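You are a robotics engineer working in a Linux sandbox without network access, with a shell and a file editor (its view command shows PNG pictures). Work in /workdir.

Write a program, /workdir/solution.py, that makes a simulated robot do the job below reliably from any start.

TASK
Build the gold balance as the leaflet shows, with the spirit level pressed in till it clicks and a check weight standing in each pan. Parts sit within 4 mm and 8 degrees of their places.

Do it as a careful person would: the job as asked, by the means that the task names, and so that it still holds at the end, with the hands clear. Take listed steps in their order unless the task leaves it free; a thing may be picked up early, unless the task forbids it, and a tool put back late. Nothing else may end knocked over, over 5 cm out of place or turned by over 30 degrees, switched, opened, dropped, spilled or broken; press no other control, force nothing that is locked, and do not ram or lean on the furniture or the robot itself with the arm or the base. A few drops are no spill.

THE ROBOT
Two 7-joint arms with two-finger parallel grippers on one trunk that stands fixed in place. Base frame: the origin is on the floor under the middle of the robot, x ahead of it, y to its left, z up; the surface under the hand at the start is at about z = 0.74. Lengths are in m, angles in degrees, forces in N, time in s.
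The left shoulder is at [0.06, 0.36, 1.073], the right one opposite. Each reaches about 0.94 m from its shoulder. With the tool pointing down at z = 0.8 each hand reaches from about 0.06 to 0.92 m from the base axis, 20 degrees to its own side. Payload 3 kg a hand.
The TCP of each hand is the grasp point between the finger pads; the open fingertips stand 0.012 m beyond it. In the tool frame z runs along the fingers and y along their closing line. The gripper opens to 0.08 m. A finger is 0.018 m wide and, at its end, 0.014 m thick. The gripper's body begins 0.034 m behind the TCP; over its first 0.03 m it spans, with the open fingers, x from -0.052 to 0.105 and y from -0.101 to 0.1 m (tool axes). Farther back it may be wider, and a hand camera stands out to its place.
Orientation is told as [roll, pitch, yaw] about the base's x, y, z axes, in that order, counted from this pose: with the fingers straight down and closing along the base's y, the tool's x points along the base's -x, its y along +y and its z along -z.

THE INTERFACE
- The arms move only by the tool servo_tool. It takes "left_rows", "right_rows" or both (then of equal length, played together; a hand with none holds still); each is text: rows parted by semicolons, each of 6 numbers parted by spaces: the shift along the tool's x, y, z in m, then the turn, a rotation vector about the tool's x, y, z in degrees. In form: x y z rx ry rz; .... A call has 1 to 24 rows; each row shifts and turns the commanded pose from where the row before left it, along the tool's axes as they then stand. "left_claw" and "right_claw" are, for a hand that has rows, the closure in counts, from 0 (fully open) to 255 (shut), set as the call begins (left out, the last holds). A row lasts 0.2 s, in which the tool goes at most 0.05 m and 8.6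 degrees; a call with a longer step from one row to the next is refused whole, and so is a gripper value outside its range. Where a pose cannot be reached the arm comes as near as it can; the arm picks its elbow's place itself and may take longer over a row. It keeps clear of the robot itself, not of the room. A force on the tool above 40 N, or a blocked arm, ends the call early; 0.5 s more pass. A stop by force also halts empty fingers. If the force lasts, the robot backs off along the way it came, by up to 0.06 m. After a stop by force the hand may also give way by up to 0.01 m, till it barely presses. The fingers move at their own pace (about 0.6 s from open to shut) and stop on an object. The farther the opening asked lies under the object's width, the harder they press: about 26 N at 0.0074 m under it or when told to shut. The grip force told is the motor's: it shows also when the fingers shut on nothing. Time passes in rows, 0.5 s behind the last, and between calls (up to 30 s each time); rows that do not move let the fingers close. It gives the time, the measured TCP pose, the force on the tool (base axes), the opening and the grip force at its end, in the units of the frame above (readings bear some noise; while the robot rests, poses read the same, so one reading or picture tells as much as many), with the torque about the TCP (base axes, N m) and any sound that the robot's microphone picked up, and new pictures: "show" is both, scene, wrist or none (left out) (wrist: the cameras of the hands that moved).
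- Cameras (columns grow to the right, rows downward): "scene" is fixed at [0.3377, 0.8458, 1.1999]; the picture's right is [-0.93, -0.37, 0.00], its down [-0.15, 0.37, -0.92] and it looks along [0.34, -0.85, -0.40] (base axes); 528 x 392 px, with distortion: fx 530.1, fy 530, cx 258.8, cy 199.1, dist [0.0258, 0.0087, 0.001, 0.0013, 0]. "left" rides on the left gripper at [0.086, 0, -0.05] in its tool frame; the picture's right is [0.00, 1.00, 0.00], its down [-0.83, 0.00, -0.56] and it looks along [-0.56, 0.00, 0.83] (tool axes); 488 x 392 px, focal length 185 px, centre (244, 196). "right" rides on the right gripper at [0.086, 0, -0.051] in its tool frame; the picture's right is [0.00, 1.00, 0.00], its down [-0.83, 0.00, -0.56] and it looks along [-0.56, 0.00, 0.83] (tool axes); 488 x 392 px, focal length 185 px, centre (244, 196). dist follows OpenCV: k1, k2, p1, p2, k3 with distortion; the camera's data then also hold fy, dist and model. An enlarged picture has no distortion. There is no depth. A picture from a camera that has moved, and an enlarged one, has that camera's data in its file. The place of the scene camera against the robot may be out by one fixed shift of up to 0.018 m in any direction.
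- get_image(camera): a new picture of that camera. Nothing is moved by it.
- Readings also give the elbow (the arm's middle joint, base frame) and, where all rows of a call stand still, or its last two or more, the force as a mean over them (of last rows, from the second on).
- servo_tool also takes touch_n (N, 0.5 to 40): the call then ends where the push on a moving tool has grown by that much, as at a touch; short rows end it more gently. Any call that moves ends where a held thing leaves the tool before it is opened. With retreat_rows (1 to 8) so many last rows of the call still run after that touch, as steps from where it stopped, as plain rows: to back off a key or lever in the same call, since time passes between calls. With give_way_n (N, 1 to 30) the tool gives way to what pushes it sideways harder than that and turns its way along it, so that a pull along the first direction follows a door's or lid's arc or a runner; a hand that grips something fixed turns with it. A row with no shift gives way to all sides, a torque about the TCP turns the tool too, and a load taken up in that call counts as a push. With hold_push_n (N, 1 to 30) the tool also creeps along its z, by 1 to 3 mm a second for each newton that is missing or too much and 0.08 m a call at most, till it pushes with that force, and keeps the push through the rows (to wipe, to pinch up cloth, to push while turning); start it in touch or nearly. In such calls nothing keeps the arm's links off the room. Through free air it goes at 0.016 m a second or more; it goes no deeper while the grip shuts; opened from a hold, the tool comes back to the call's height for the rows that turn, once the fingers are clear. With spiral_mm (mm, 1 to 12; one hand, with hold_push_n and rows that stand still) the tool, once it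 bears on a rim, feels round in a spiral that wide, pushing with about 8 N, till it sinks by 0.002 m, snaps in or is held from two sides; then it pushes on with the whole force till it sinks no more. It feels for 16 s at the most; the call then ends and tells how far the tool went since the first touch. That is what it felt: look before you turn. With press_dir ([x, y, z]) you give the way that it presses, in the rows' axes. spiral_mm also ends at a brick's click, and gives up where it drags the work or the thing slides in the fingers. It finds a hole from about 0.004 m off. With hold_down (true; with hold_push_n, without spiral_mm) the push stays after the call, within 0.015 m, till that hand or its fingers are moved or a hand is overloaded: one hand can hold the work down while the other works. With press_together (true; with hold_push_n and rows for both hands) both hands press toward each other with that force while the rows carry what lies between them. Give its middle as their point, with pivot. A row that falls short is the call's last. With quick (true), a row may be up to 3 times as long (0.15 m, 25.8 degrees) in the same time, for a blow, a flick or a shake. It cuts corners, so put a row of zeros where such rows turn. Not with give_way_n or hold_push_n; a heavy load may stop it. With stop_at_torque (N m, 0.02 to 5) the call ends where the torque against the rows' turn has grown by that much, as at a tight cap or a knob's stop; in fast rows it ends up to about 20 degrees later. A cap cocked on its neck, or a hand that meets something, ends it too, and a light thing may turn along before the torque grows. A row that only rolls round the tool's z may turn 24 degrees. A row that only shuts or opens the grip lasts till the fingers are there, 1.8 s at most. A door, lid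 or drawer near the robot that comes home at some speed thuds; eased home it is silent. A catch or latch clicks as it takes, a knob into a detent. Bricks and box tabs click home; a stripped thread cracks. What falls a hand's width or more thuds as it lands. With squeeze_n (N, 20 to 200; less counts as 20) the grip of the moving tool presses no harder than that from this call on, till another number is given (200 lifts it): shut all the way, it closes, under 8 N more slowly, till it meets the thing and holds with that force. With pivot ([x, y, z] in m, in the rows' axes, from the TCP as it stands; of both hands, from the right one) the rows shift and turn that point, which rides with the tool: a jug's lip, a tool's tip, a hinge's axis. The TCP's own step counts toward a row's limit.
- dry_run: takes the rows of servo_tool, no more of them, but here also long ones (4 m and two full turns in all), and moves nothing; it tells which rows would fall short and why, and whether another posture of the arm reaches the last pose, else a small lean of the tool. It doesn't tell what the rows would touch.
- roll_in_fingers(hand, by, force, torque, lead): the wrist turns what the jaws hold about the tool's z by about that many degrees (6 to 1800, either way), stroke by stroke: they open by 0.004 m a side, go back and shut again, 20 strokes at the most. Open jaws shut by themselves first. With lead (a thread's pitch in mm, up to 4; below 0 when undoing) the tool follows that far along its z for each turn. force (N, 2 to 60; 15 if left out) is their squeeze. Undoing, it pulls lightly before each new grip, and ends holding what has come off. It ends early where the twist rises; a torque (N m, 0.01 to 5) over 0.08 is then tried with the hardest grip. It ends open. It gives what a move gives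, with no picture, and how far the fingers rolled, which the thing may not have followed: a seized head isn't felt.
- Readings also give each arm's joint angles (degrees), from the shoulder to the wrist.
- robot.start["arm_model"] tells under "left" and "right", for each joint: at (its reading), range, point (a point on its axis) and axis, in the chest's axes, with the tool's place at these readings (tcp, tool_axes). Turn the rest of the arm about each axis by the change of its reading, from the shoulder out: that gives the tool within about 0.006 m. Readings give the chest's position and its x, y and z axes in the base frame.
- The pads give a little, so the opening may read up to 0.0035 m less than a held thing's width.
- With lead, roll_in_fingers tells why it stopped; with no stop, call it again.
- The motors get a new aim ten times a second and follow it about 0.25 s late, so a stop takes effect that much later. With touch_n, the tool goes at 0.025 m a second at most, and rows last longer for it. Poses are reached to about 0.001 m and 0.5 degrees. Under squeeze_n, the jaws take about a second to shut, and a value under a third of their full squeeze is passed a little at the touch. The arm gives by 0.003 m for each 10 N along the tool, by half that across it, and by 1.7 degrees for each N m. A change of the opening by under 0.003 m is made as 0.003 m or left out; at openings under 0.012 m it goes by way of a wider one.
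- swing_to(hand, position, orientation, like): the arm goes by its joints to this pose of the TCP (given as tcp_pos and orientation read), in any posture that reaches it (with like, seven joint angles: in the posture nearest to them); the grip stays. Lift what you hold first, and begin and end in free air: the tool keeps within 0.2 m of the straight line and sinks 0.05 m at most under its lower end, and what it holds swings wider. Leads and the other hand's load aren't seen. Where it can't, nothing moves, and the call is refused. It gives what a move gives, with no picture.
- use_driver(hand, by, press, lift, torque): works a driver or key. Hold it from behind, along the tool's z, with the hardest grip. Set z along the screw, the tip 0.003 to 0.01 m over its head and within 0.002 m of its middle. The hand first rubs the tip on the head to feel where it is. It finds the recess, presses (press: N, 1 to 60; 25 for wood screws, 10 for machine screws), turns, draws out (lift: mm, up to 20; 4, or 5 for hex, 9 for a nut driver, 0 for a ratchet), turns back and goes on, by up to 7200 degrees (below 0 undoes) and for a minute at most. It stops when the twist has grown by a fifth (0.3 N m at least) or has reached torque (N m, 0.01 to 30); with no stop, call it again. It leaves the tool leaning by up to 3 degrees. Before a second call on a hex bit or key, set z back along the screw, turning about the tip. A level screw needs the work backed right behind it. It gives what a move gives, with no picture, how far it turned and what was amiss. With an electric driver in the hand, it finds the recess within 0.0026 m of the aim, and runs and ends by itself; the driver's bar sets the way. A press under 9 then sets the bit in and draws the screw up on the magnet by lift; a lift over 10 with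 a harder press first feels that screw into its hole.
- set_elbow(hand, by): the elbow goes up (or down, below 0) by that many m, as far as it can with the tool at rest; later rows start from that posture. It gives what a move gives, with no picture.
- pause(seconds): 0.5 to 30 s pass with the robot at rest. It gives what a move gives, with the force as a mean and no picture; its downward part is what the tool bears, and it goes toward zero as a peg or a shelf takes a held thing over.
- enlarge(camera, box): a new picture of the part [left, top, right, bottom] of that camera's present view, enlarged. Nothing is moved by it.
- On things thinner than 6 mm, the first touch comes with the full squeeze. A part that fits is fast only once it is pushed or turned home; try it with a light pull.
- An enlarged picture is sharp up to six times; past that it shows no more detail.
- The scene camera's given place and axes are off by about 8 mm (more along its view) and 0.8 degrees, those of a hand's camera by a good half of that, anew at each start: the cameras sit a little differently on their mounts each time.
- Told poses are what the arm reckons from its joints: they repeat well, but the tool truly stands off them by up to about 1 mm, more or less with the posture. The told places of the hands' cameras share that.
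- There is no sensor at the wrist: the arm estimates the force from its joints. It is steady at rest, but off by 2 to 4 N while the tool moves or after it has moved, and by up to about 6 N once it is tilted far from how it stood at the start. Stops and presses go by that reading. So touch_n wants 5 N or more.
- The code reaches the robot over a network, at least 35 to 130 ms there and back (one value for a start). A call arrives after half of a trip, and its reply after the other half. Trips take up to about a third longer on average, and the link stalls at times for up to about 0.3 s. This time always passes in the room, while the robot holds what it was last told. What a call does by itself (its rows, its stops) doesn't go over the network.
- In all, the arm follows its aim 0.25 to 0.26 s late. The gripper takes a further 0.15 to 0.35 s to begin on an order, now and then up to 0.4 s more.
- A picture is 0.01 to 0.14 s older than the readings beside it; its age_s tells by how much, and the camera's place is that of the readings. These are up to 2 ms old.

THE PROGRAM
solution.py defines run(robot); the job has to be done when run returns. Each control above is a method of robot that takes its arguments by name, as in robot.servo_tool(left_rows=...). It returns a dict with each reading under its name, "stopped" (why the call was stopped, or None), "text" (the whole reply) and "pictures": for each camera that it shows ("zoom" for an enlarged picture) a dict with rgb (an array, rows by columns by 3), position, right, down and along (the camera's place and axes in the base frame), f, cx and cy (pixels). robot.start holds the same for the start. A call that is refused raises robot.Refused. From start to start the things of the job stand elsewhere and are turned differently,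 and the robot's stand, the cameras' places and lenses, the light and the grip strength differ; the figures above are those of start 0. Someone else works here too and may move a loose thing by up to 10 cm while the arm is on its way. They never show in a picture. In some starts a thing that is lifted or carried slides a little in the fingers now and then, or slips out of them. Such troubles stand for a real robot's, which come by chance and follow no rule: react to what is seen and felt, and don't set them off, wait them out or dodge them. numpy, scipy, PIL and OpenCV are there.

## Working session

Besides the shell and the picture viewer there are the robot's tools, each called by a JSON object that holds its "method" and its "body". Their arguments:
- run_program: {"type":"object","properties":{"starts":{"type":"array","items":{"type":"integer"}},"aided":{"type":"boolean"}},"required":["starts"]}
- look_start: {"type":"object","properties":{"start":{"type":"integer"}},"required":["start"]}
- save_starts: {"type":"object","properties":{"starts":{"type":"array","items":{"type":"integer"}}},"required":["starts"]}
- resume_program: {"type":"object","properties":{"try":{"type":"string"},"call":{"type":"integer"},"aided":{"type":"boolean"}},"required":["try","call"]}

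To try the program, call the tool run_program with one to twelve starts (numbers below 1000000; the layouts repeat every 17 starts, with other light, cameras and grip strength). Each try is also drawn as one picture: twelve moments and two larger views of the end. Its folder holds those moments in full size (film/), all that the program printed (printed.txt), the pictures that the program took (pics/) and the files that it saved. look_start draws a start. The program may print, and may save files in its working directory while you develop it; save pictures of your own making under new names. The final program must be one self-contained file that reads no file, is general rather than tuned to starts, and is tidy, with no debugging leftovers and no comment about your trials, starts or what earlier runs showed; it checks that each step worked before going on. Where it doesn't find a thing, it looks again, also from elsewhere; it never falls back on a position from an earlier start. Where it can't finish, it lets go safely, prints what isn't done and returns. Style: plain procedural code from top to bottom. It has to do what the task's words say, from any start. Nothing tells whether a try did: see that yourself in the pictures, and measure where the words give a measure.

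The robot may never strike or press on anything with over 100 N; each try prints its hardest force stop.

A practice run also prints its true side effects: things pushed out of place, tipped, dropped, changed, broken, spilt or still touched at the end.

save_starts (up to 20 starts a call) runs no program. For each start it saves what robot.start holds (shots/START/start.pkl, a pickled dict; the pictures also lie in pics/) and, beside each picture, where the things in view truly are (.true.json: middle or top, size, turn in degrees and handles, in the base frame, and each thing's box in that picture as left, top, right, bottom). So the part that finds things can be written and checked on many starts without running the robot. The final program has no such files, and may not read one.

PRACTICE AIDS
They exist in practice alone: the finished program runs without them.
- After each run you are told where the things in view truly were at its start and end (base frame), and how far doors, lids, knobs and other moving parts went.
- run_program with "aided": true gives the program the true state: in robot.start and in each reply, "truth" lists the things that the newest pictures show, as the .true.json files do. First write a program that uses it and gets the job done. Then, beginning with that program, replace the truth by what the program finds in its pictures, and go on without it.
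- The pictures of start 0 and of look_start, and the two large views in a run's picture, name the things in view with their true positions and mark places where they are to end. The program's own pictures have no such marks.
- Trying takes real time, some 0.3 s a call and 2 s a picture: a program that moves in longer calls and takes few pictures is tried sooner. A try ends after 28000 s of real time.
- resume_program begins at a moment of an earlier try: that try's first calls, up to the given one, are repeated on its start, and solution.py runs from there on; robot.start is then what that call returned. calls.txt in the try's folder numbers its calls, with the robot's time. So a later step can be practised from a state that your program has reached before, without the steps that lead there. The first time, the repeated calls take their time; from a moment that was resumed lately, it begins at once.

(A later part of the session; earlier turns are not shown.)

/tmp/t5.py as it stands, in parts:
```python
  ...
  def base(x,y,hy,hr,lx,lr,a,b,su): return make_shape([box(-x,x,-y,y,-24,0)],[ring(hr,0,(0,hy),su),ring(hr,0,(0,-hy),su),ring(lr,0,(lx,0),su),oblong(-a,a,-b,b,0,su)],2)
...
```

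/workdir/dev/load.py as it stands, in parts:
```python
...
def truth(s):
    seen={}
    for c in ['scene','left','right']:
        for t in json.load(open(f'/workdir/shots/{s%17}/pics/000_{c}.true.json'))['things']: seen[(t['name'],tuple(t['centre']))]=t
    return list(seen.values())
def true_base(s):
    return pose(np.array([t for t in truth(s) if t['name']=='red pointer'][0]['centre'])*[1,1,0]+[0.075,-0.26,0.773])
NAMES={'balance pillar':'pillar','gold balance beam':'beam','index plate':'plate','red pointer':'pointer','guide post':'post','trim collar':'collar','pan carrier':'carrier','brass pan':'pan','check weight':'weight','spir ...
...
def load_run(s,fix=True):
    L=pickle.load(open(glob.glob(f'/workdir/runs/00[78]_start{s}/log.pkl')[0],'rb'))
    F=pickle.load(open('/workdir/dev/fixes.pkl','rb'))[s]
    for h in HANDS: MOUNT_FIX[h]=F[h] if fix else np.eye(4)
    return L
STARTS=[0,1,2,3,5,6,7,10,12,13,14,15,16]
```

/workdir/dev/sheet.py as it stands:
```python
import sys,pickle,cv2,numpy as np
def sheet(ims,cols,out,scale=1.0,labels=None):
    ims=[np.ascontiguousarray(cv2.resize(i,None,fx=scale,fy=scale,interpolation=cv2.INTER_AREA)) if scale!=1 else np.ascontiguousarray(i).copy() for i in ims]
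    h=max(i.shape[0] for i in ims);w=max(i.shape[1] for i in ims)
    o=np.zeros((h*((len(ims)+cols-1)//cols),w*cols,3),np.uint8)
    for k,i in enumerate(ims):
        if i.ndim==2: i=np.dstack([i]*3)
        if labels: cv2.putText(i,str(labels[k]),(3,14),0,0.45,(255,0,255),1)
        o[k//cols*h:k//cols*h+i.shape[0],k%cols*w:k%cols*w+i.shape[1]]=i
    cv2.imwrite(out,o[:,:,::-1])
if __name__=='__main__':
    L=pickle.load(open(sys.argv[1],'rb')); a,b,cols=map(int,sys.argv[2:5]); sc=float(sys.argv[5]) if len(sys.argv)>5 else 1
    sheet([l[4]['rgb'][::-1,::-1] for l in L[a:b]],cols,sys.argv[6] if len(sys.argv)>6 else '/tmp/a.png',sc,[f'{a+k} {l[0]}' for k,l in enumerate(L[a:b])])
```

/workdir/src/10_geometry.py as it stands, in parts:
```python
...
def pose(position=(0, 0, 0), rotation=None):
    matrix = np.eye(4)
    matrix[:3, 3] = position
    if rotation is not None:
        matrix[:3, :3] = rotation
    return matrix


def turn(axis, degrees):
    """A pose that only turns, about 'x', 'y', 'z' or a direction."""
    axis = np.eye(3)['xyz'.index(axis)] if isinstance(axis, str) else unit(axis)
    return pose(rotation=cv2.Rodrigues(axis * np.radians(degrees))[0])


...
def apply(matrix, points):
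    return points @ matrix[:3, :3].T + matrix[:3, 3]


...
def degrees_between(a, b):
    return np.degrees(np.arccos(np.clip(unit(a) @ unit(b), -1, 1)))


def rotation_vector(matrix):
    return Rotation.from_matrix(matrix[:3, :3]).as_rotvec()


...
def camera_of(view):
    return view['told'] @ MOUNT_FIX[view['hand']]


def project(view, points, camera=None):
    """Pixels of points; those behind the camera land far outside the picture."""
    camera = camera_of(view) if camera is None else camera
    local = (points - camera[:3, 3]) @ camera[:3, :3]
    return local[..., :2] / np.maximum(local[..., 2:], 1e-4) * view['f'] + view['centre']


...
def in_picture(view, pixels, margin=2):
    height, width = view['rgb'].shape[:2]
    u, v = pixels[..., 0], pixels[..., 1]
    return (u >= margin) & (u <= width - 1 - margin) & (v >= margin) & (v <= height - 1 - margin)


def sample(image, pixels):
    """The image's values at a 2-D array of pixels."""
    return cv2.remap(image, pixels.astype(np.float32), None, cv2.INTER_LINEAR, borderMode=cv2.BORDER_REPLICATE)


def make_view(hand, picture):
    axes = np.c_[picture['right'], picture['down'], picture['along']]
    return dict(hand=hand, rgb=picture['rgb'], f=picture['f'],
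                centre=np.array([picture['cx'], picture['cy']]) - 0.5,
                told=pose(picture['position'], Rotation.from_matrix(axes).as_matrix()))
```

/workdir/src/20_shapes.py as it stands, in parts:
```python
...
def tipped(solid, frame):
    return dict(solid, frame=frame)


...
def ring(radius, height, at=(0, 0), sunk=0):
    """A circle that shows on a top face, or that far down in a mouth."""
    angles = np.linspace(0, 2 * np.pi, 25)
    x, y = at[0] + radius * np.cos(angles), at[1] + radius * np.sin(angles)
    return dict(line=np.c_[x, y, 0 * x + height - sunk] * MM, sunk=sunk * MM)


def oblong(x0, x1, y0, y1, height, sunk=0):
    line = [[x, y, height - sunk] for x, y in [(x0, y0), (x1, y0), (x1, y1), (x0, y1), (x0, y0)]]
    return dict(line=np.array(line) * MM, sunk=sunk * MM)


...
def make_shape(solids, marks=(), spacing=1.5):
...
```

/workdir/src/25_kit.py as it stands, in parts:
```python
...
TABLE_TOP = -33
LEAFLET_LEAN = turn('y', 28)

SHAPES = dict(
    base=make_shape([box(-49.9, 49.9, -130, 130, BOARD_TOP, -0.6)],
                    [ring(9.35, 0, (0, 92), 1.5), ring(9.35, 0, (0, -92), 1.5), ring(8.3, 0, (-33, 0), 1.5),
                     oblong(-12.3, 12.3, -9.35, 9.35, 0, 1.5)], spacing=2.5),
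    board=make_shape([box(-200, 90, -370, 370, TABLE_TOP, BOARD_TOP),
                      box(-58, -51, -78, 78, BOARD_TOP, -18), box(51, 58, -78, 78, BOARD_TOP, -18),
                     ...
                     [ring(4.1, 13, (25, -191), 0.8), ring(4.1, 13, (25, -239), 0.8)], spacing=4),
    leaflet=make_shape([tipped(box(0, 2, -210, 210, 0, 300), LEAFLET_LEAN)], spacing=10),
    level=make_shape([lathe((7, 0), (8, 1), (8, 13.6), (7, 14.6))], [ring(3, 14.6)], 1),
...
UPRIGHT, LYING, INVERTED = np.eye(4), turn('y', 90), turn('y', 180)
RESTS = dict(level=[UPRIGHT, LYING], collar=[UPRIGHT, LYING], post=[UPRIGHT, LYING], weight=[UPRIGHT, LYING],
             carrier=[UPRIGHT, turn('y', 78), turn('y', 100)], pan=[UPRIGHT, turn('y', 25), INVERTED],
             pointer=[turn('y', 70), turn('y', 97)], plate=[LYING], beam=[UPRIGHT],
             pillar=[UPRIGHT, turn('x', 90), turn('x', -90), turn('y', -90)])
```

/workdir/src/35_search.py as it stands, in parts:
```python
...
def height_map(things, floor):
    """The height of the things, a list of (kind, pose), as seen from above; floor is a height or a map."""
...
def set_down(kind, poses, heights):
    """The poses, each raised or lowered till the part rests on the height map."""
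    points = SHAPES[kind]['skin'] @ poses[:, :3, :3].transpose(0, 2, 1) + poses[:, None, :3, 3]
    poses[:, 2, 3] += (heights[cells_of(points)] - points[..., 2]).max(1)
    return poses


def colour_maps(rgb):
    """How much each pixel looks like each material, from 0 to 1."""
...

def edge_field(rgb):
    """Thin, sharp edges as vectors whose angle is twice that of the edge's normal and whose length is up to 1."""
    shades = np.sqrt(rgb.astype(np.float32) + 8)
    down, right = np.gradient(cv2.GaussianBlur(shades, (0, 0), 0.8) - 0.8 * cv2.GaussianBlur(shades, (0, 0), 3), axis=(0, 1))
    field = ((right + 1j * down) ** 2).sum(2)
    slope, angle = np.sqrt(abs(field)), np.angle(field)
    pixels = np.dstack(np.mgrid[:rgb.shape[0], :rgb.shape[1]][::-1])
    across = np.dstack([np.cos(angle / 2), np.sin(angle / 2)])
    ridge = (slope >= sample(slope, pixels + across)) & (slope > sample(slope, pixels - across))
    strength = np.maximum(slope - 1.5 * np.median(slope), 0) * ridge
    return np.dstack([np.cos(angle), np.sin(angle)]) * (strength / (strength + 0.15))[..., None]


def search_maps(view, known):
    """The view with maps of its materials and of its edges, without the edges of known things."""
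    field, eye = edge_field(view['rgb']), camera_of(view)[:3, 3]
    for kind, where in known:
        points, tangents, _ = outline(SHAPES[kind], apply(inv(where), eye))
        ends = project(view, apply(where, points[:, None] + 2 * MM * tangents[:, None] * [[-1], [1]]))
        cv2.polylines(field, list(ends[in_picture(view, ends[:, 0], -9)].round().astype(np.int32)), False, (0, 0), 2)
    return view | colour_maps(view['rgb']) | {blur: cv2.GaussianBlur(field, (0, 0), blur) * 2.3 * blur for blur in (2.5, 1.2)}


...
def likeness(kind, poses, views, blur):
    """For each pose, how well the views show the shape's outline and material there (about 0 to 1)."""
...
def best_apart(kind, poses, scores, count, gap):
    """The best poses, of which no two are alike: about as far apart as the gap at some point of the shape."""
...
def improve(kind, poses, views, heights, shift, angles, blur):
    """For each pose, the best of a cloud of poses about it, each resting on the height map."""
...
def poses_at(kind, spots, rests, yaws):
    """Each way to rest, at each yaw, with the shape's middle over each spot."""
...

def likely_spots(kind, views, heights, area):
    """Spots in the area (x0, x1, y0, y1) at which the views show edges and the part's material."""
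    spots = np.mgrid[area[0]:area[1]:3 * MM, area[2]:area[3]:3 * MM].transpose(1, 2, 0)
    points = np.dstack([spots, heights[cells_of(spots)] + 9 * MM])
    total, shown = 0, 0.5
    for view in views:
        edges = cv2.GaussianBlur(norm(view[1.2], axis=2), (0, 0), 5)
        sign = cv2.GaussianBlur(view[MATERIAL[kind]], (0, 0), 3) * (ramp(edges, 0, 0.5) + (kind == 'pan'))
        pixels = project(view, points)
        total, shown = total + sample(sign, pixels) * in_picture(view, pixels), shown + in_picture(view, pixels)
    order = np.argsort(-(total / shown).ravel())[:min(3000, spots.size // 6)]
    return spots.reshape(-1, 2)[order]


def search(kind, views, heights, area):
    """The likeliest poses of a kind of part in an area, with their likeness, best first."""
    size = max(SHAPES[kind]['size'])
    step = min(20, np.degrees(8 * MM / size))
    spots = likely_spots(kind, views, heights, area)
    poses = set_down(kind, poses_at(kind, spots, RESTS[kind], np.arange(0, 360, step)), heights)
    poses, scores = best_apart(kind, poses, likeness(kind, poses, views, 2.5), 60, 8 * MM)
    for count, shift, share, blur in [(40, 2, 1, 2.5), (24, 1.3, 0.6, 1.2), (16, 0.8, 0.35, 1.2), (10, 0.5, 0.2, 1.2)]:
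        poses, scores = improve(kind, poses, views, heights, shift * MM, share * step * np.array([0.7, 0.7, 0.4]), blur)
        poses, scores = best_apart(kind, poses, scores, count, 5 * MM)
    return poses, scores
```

View /tmp/a.png

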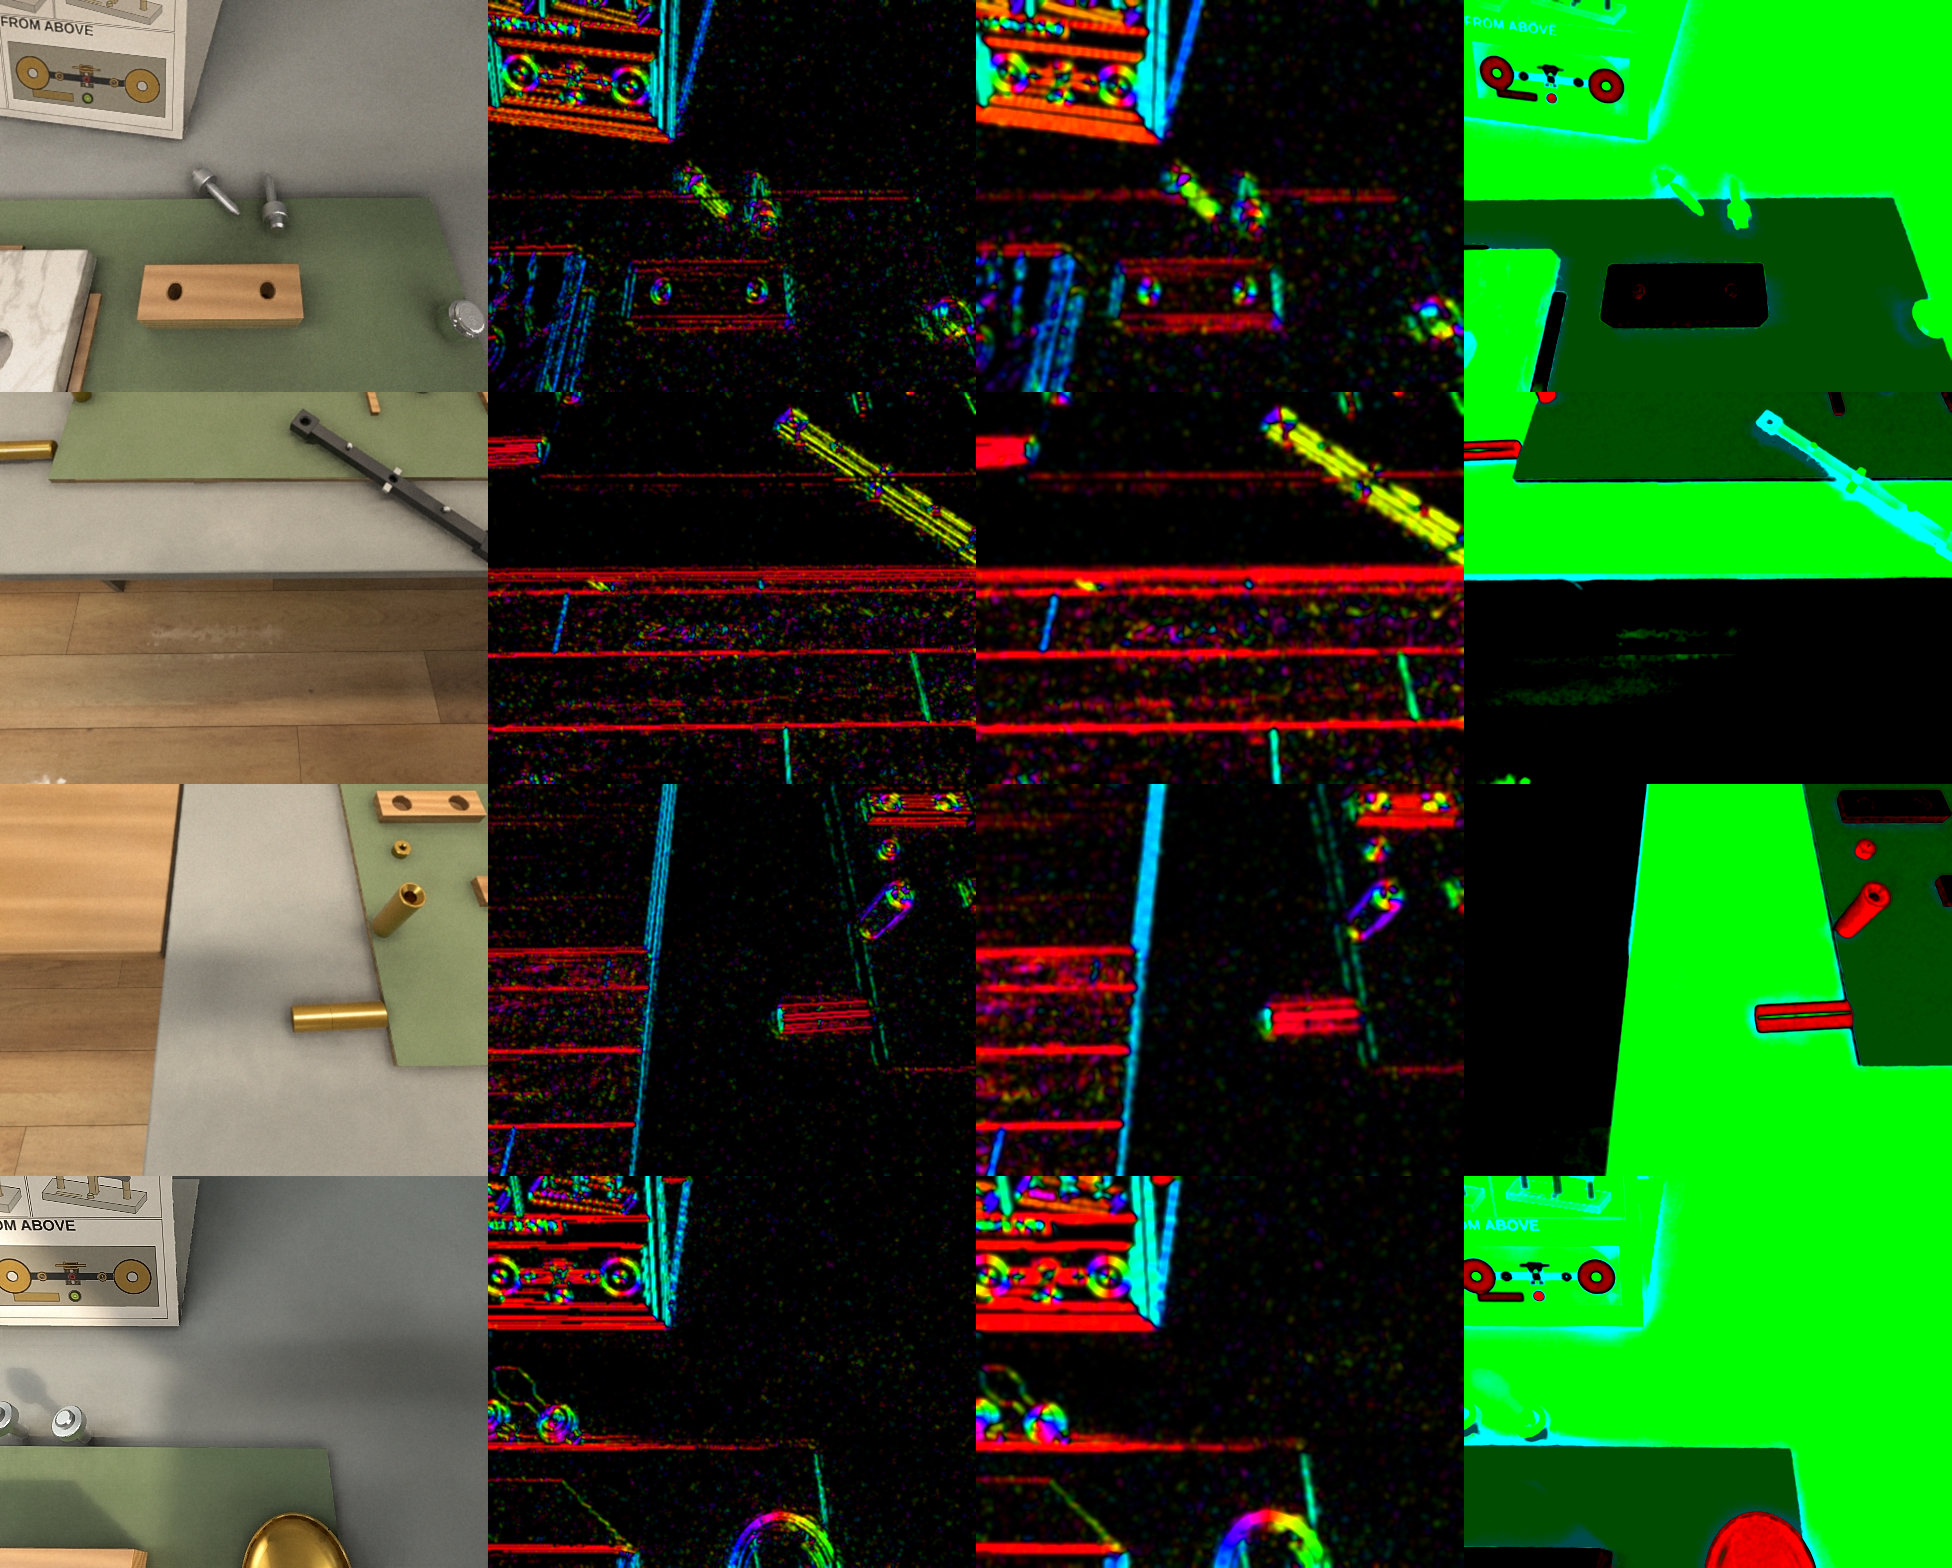

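```bash
cd /workdir; python - <<'E'
p='/workdir/src/35_search.py'; s=open(p).read()
a=s.index("def edge_field"); b=s.index("def search_maps")
s=s[:a]+'''def edge_field(rgb):
    """Thin, sharp edges as vectors whose angle is twice that of the edge's normal and whose length is up to 1."""
    shades = np.sqrt(rgb.astype(np.float32) + 8)
    fine, coarse = (np.gradient(cv2.GaussianBlur(shades, (0, 0), blur), axis=(0, 1)) for blur in (0.8, 3))
    squares = ((fine[1] + 1j * fine[0]) ** 2).sum(2)
    slope, angle = np.sqrt(abs(squares)), np.angle(squares)
    pixels = np.dstack(np.mgrid[:rgb.shape[0], :rgb.shape[1]][::-1])
    across = np.dstack([np.cos(angle / 2), np.sin(angle / 2)])
    ridge = (slope >= sample(slope, pixels + across)) & (slope > sample(slope, pixels - across))
    strength = np.maximum(slope - norm(np.dstack(coarse), axis=2) - 1.5 * np.median(slope), 0) * ridge
    return np.dstack([np.cos(angle), np.sin(angle)]) * (strength / (strength + 0.12))[..., None]


'''+s[b:]
s+='''def find_board(views, height):
    """The pose of the base, from the outline of the job board's green mat."""
    x, y = np.mgrid[0.2:1.1:2 * MM, -0.7:0.7:2 * MM]
    points, green, shown = np.dstack([x, y, 0 * x + height]), 0, 1e-3
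    for view in views:
        pixels = project(view, points)
        green = green + sample(colour_maps(view['rgb'])['mat'], pixels) * in_picture(view, pixels)
        shown = shown + in_picture(view, pixels)
    labels, count = ndimage.label(ndimage.binary_opening(green / shown > 0.5, iterations=2))
    if not count:
        return None
    mat = labels == np.bincount(labels.ravel())[1:].argmax() + 1
    centre, sides, angle = cv2.minAreaRect(points[mat][:, :2].astype(np.float32))
    if abs(np.sort(sides) - SHAPES['board']['size'][:2]).max() > 0.04:
        return None
    middle = SHAPES['board']['middle']
    return pose((*centre, height)) @ turn('z', (angle + 45) % 90 - 45) @ pose((-middle[0], -middle[1], -BOARD_TOP * MM))


def find_leaflet(views, base):
    """The pose of the leaflet behind the board, and its likeness."""
    spots = apply(base, np.mgrid[0.12:0.45:8 * MM, -0.35:0.35:8 * MM, 0:1].reshape(3, -1).T)
    poses = poses_at('leaflet', spots, [UPRIGHT], np.arange(-24, 25, 2))
    poses[:, 2, 3] = base[2, 3] + TABLE_TOP * MM
    poses, scores = best_apart('leaflet', poses, likeness('leaflet', poses, views, 2.5), 12, 10 * MM)
    for shift in (4, 2, 1):
        poses, scores = improve('leaflet', poses, views, height_map([], poses[0, 2, 3]), shift * MM, [0, 0, shift / 4], 1.2)
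    return poses[scores.argmax()], scores.max()


'''
open(p,'w').write(s)
E
cat > dev/t7.py <<'E'
exec(open('/workdir/dev/load.py').read())
ims=[];LF={}
for s in STARTS:
    L=load_run(s,False); B=true_base(s)
    V=[make_view(l[1],l[4]) for l in L if l[0]=='survey']
    t=time.time(); b=find_board(V,0.749); print(s,(b-B)[:3,3]*1000,np.degrees(rotation_vector(b)),time.time()-t)
    L=load_run(s); V=[search_maps(v,[('base',B),('board',B)]) for v in V]
    t=time.time(); P,sc=find_leaflet(V,B); print('   leaflet',P[:3,3],(P-B)[:3,3],np.degrees(rotation_vector(P)),sc,time.time()-t); LF[s]=P
    y,z=np.meshgrid(np.arange(0.24,-0.24,-0.001),np.arange(0.16,-0.03,-0.001))
    g=apply(P@LEAFLET_LEAN,np.dstack([0*y,y,z])); out=np.zeros(y.shape+(3,),np.uint8); best=np.full(y.shape,9.)
    for v in V:
        p=project(v,g); d=norm(g[...,:2]-camera_of(v)[:2,3],axis=2); m=in_picture(v,p)&(d<best)
        out[m]=sample(v['rgb'],p)[m]; best[m]=d[m]
    cv2.rectangle(out,(30,-5),(450,160),(255,0,255),1); ims.append(out)
sheet(ims,4,'/tmp/a.png'); pickle.dump(LF,open('/workdir/dev/leaflets.pkl','wb'))
E
OMP_NUM_THREADS=1 python dev/t7.py
```

```text
0 [0.73 2.63 0.  ] [ 0.    0.   -0.38] 1.0953896045684814
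   leaflet [0.9  0.04 0.74] [ 0.17  0.03 -0.03] [ 0.    0.   -8.56] 0.45023851669751674 4.5363616943359375
1 [-2.53  1.53  0.  ] [0.   0.   0.45] 1.0816545486450195
   leaflet [0.96 0.   0.74] [ 0.18 -0.01 -0.03] [ 0.    0.   10.36] 0.3513511739395283 5.696880340576172
2 [-0.  3.  0.] [0. 0. 0.] 0.8762834072113037
   leaflet [0.94 0.   0.74] [ 0.16 -0.06 -0.03] [0.   0.   7.72] 0.442352632923824 5.307494163513184
3 [ 3. -2.  0.] [0. 0. 0.] 0.9262499809265137
   leaflet [ 0.99 -0.08  0.74] [ 0.31 -0.04 -0.03] [ 0.    0.   -0.22] 0.30429302625460164 6.038985013961792
5 [-4.07 -1.55  0.  ] [ 0.    0.   -0.83] 0.9117941856384277
   leaflet [0.88 0.17 0.74] [ 0.2   0.11 -0.03] [0.   0.   0.55] 0.4354234510346463 6.261232852935791
6 [-0.91  1.61  0.  ] [0.   0.   0.63] 1.0758998394012451
   leaflet [ 0.85 -0.01  0.74] [ 0.17 -0.03 -0.03] [0.   0.   2.97] 0.2852897729192461 5.157428503036499
7 [ 2.21 -1.8   0.  ] [ 0.   0.  -0.7] 0.9599385261535645
   leaflet [ 0.87 -0.06  0.74] [ 0.19 -0.07 -0.03] [ 0.    0.   13.57] 0.4128598519379184 7.797372579574585
10 [ 2. -2.  0.] [0. 0. 0.] 1.2672958374023438
   leaflet [ 0.97 -0.09  0.74] [ 0.29 -0.05 -0.03] [ 0.    0.   -0.48] 0.285318004200235 7.597038507461548
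12 [ 1.44 -0.2   0.  ] [0.   0.   0.83] 1.2382419109344482
   leaflet [ 0.92 -0.07  0.74] [ 0.2  -0.04 -0.03] [0.   0.   5.69] 0.36287293984339786 5.598407030105591
13 [-3.  2.  0.] [0. 0. 0.] 1.0687031745910645
   leaflet [0.81 0.   0.74] [ 0.18  0.04 -0.03] [ 0.    0.   -2.95] 0.4703690205551997 5.818714380264282
14 [-1. -5.  0.] [0. 0. 0.] 0.930067777633667
   leaflet [ 0.88 -0.17  0.74] [ 0.15 -0.09 -0.03] [ 0.    0.   -1.94] 0.38265762105584145 6.134607791900635
15 [0.56 1.48 0.  ] [0.   0.   0.44] 1.0385258197784424
   leaflet [0.87 0.01 0.74] [ 0.19  0.   -0.03] [0. 0. 3.] 0.36866286094637885 6.968771934509277
16 [0.07 3.32 0.  ] [ 0.    0.   -0.66] 1.4265685081481934
   leaflet [ 0.98 -0.05  0.74] [ 0.2  -0.11 -0.03] [ 0.    0.   16.62] 0.42999702404780565 5.926594018936157
```

View /tmp/a.png

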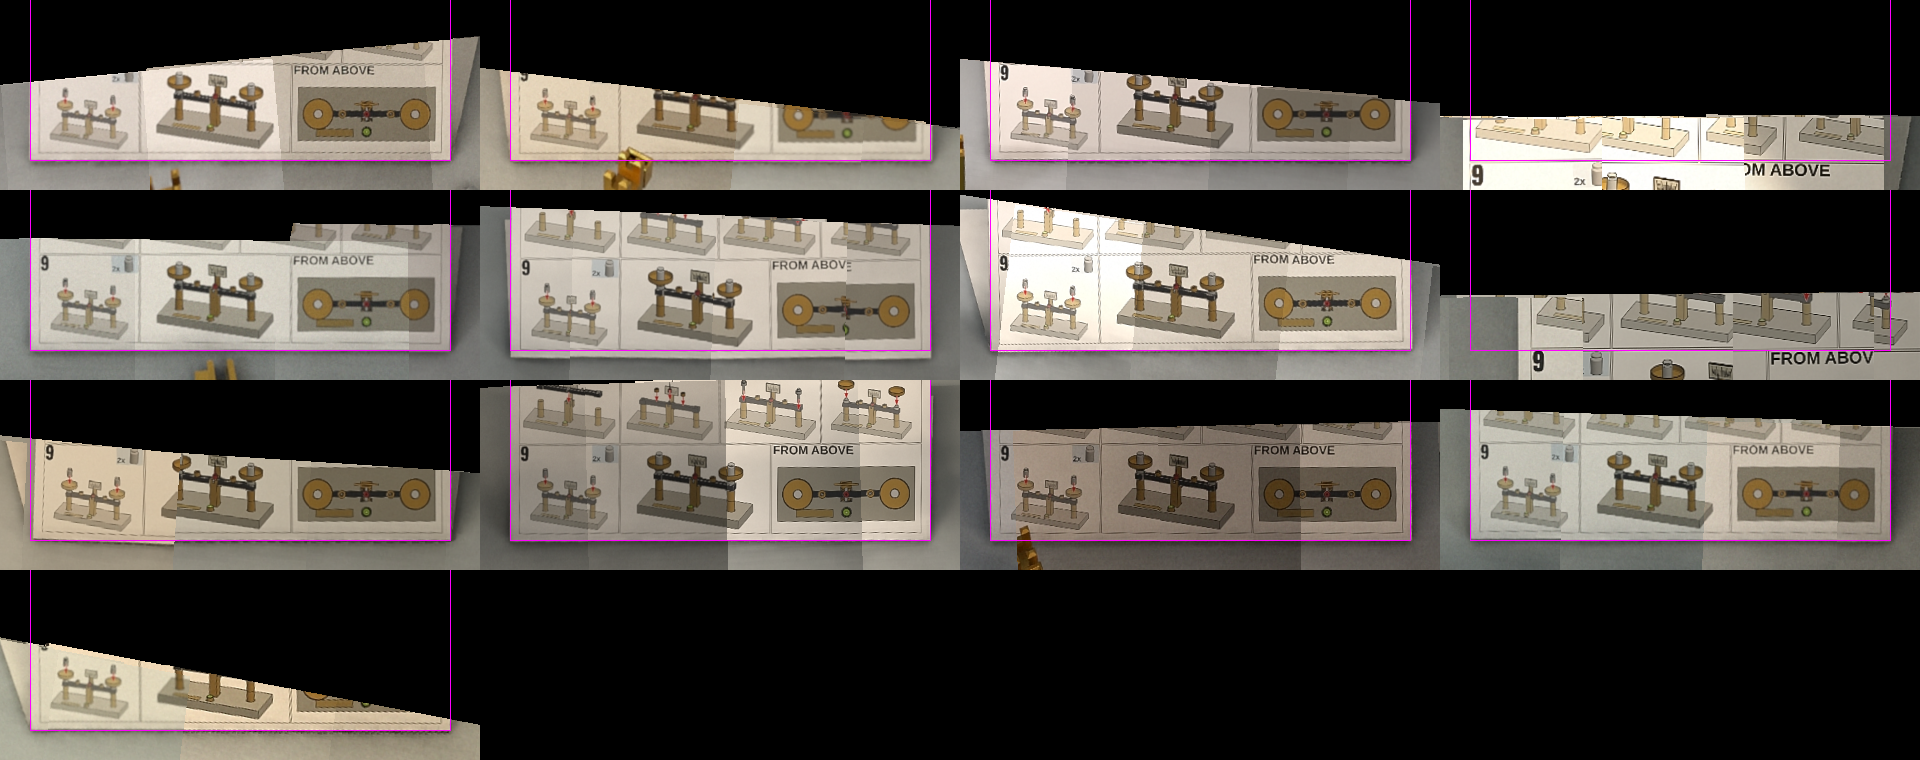

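```bash
cd /workdir; python - <<'E'
p='/workdir/src/25_kit.py'; s=open(p).read()
s=s.replace("LEAFLET_LEAN = turn('y', 28)\n","")
s=s.replace("leaflet=make_shape([tipped(box(0, 2, -210, 210, 0, 300), LEAFLET_LEAN)], spacing=10),",
"""leaflet=make_shape([box(0, 300, -210, 210, -2, 0)],
                       [oblong(19, 73, -196, -57, 0), ring(15, 0, (46, -78)), ring(15, 0, (46, -175)),
                        oblong(8, 96, -51, 101, 0)], spacing=6),""")
s=s.replace("RESTS = dict(level","RESTS = dict(leaflet=[turn('y', -62)], level")
open(p,'w').write(s)
p='/workdir/src/35_search.py'; s=open(p).read()
s=s.replace("""np.mgrid[0.12:0.45:8 * MM, -0.35:0.35:8 * MM, 0:1].reshape(3, -1).T)
    poses = poses_at('leaflet', spots, [UPRIGHT], np.arange(-24, 25, 2))""","""np.mgrid[0.15:0.4:6 * MM, -0.3:0.3:6 * MM, 0:1].reshape(3, -1).T)
    poses = poses_at('leaflet', spots, RESTS['leaflet'], np.arange(-27, 28, 3))""")
s=s.replace("likeness('leaflet', poses, views, 2.5), 12,","likeness('leaflet', poses, views, 2.5), 20,")
s=s.replace("    for shift in (4, 2, 1):\n","    for shift, blur in [(4, 2.5), (2, 2.5), (1, 1.2)]:\n").replace("[0, 0, shift / 4], 1.2)","[0, 0, shift / 3], blur)")
s=s.replace("[:min(3000, spots.size // 6)]","[:min(count, spots.size // 6)]").replace("def likely_spots(kind, views, heights, area):","def likely_spots(kind, views, heights, area, count):")
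s=s.replace("""    spots = likely_spots(kind, views, heights, area)
    poses = set_down(kind, poses_at(kind, spots, RESTS[kind], np.arange(0, 360, step)), heights)
""","""    yaws = np.arange(0, 180 if kind in ('beam', 'collar') else 360, step)
    spots = likely_spots(kind, views, heights, area, 60000 // (len(yaws) * len(RESTS[kind])))
    poses = set_down(kind, poses_at(kind, spots, RESTS[kind], yaws), heights)
""")
s=s.replace("step = min(20, np.degrees(8 * MM / size))","step = min(22.5, np.degrees(14 * MM / size))")
open(p,'w').write(s)
E
sed -i 's/g=apply(P@LEAFLET_LEAN,np.dstack(\[0\*y,y,z\]))/g=apply(P,np.dstack([z,y,0*y]))/' dev/t7.py; OMP_NUM_THREADS=1 python dev/t7.py | grep leaflet
cat > dev/t5.py <<'E'
exec(open('/workdir/dev/load.py').read())
kinds=sys.argv[1].split(','); LF=pickle.load(open('/workdir/dev/leaflets.pkl','rb'))
for s in (map(int,sys.argv[2:]) if len(sys.argv)>2 else STARTS):
    L=load_run(s); B=true_base(s); known=[('base',B),('board',B),('leaflet',LF[s])]
    t=time.time()
    V=[search_maps(make_view(l[1],l[4]),known) for l in L if l[0]=='survey']
    H=height_map(known,0.74); T=[t for t in truth(s) if t['name'] in NAMES]
    print('start',s,round(time.time()-t,1))
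    for k in kinds:
        t=time.time()
        P,S=search(k,V,H,(0.38,0.95,-0.53,0.53))
        out=[];seen=[]
        for p,sc in list(zip(P,S)):
            c=apply(p,SHAPES[k]['middle']); n=min(T,key=lambda t:norm(c-t['centre'])); d=norm(c-n['centre'])*1000
            if any(norm(c-q)<0.015 for q in seen): continue
            seen.append(c)
            out.append(f"{sc:.2f} {NAMES[n['name']] if d<30 else '-'} {d:.0f}/t{degrees_between(p[:3,2],UP):.0f}({n['tilt']})" if d<30 else f"{sc:.2f} -({c[0]:.2f},{c[1]:.2f})")
        print(' ',k,round(time.time()-t,1),' | '.join(out[:4]))
E
OMP_NUM_THREADS=1 python dev/t5.py level,collar,post,weight,carrier,pan,pillar,beam 0 1 > /tmp/o1 & OMP_NUM_THREADS=1 python dev/t5.py level,collar,post,weight,carrier,pan,pillar,beam 3 6; wait; cat /tmp/o1
```

```text
   leaflet [0.9  0.04 0.74] [ 0.17  0.03 -0.03] [ -4.58 -61.88  -7.63] 0.5156663856884041 5.30096173286438
   leaflet [0.96 0.   0.74] [ 0.18 -0.01 -0.03] [  5.71 -61.82   9.51] 0.3114849627017975 4.214460611343384
   leaflet [0.94 0.01 0.74] [ 0.16 -0.06 -0.03] [  4.19 -61.9    6.97] 0.48856023178305685 4.672699928283691
   leaflet [ 0.86 -0.09  0.74] [ 0.18 -0.05 -0.03] [ -0.11 -62.    -0.18] 0.3799622451004228 6.574228048324585
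   leaflet [0.88 0.17 0.74] [ 0.2   0.11 -0.03] [  0.39 -62.     0.66] 0.4558730981137493 6.605642080307007
   leaflet [ 0.84 -0.01  0.74] [ 0.17 -0.03 -0.03] [  1.56 -61.99   2.6 ] 0.3783012119432291 5.353350877761841
   leaflet [ 0.87 -0.06  0.74] [ 0.19 -0.07 -0.03] [  7.52 -61.68  12.52] 0.461991129273718 5.5946009159088135
   leaflet [ 0.84 -0.13  0.74] [ 0.17 -0.1  -0.03] [  0.07 -62.     0.11] 0.3948570629383656 5.685734748840332
   leaflet [ 0.92 -0.07  0.74] [ 0.19 -0.04 -0.03] [  3.19 -61.94   5.3 ] 0.4471685597212008 5.269346237182617
   leaflet [0.81 0.   0.74] [ 0.18  0.04 -0.03] [ -1.56 -61.99  -2.6 ] 0.5320323428467791 6.1122825145721436
   leaflet [ 0.88 -0.17  0.74] [ 0.15 -0.09 -0.03] [ -0.98 -61.99  -1.63] 0.4558562297447055 4.778883457183838
   leaflet [0.87 0.01 0.74] [ 0.19  0.   -0.03] [  1.64 -61.98   2.73] 0.4475875043620665 6.881807327270508
   leaflet [ 0.98 -0.05  0.74] [ 0.2  -0.11 -0.03] [  8.98 -61.55  14.95] 0.3753537847660482 4.776063442230225
start 3 3.1
  level 2.5 0.26 level 1/t9(0) | 0.25 collar 4/t12(0) | 0.20 -(0.65,-0.44)
  collar 2.0 0.32 collar 3/t12(0) | 0.24 -(0.65,-0.44) | 0.23 level 2/t12(0) | 0.21 pan 19/t68(0)
  post 1.8 0.20 post 3/t87(90) | 0.14 pan 8/t76(23) | 0.13 pan 13/t80(23)
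  weight 1.6 0.24 -(0.90,0.03) | 0.23 -(0.86,0.05) | 0.22 -(0.41,-0.32) | 0.21 -(0.92,0.09)
  carrier 1.8 0.22 -(0.86,0.07) | 0.22 -(0.86,0.04) | 0.22 -(0.86,0.09) | 0.22 -(0.91,0.04)
  pan 1.8 0.37 pan 2/t27(23) | 0.36 pan 2/t12(0)
  pillar 4.4 0.11 -(0.69,-0.38) | 0.11 pan 24/t74(23) | 0.11 pan 25/t79(23)
  beam 4.9 0.15 beam 3/t4(0) | 0.09 -(0.46,-0.32) | 0.08 -(0.85,0.04) | 0.08 -(0.85,0.00)
start 6 2.4
  level 1.9 0.29 level 1/t89(90) | 0.25 collar 4/t14(0) | 0.25 collar 3/t6(0)
  collar 2.6 0.35 collar 1/t8(0) | 0.34 collar 1/t7(0) | 0.25 level 1/t108(90) | 0.17 -(0.67,0.17)
  post 2.5 0.33 post 2/t2(0) | 0.10 -(0.70,0.18) | 0.09 pan 19/t71(0) | 0.09 pan 20/t67(0)
  weight 1.8 0.25 -(0.89,-0.18) | 0.23 -(0.89,0.02) | 0.21 -(0.89,-0.01) | 0.21 weight 2/t7(0)
  carrier 2.7 0.21 -(0.89,-0.09) | 0.21 -(0.89,-0.18) | 0.20 -(0.84,0.14) | 0.19 -(0.83,0.17)
  pan 2.5 0.39 pan 2/t3(0) | 0.32 pan 2/t9(0)
  pillar 3.9 0.10 pillar 7/t6(0) | 0.09 pan 23/t83(0)
  beam 3.9 0.22 beam 1/t2(0) | 0.13 beam 19/t2(0)
start 0 2.6
  level 2.4 0.29 level 1/t4(0) | 0.23 collar 4/t16(0) | 0.20 collar 4/t14(0) | 0.19 post 27/t1(0)
  collar 2.0 0.40 collar 1/t3(0) | 0.33 collar 1/t3(0) | 0.25 level 2/t15(0)
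  post 1.8 0.33 post 1/t0(0) | 0.22 post 1/t88(90)
  weight 2.2 0.26 weight 3/t12(0) | 0.25 -(0.93,0.21) | 0.25 -(0.92,-0.15) | 0.24 -(0.92,0.18)
  carrier 2.7 0.24 -(0.93,0.21) | 0.22 carrier 1/t101(99) | 0.22 -(0.94,-0.03) | 0.21 -(0.92,0.18)
  pan 2.0 0.41 pan 1/t1(0) | 0.37 pan 1/t4(0)
  pillar 5.6 0.09 pan 20/t77(0) | 0.08 pan 19/t102(0) | 0.08 -(0.61,-0.13) | 0.08 post 15/t83(90)
  beam 3.8 0.25 beam 2/t3(0) | 0.15 beam 22/t2(0) | 0.14 beam 20/t3(0)
start 1 2.2
  level 1.7 0.30 post 27/t1(0) | 0.25 level 2/t105(90) | 0.25 collar 4/t16(0) | 0.24 collar 5/t21(0)
  collar 2.4 0.43 collar 0/t0(0) | 0.39 collar 0/t3(0) | 0.29 post 26/t87(90) | 0.28 pan 28/t100(28)
  post 2.0 0.37 post 0/t2(0) | 0.30 post 1/t90(90) | 0.20 pillar 17/t8(0)
  weight 1.7 0.30 -(0.51,0.00) | 0.27 -(0.93,0.18) | 0.23 -(0.94,0.14)
  carrier 2.5 0.26 -(0.93,0.18) | 0.24 -(0.51,0.02)
  pan 1.9 0.40 pan 2/t30(28) | 0.32 pan 4/t8(0)
  pillar 4.0 0.11 pan 29/t19(28) | 0.10 -(0.69,-0.27) | 0.09 -(0.69,-0.26) | 0.09 -(0.66,-0.39)
  beam 4.1 0.19 beam 1/t6(7) | 0.12 beam 16/t7(7) | 0.10 -(0.60,0.11) | 0.10 -(0.49,0.45)
```

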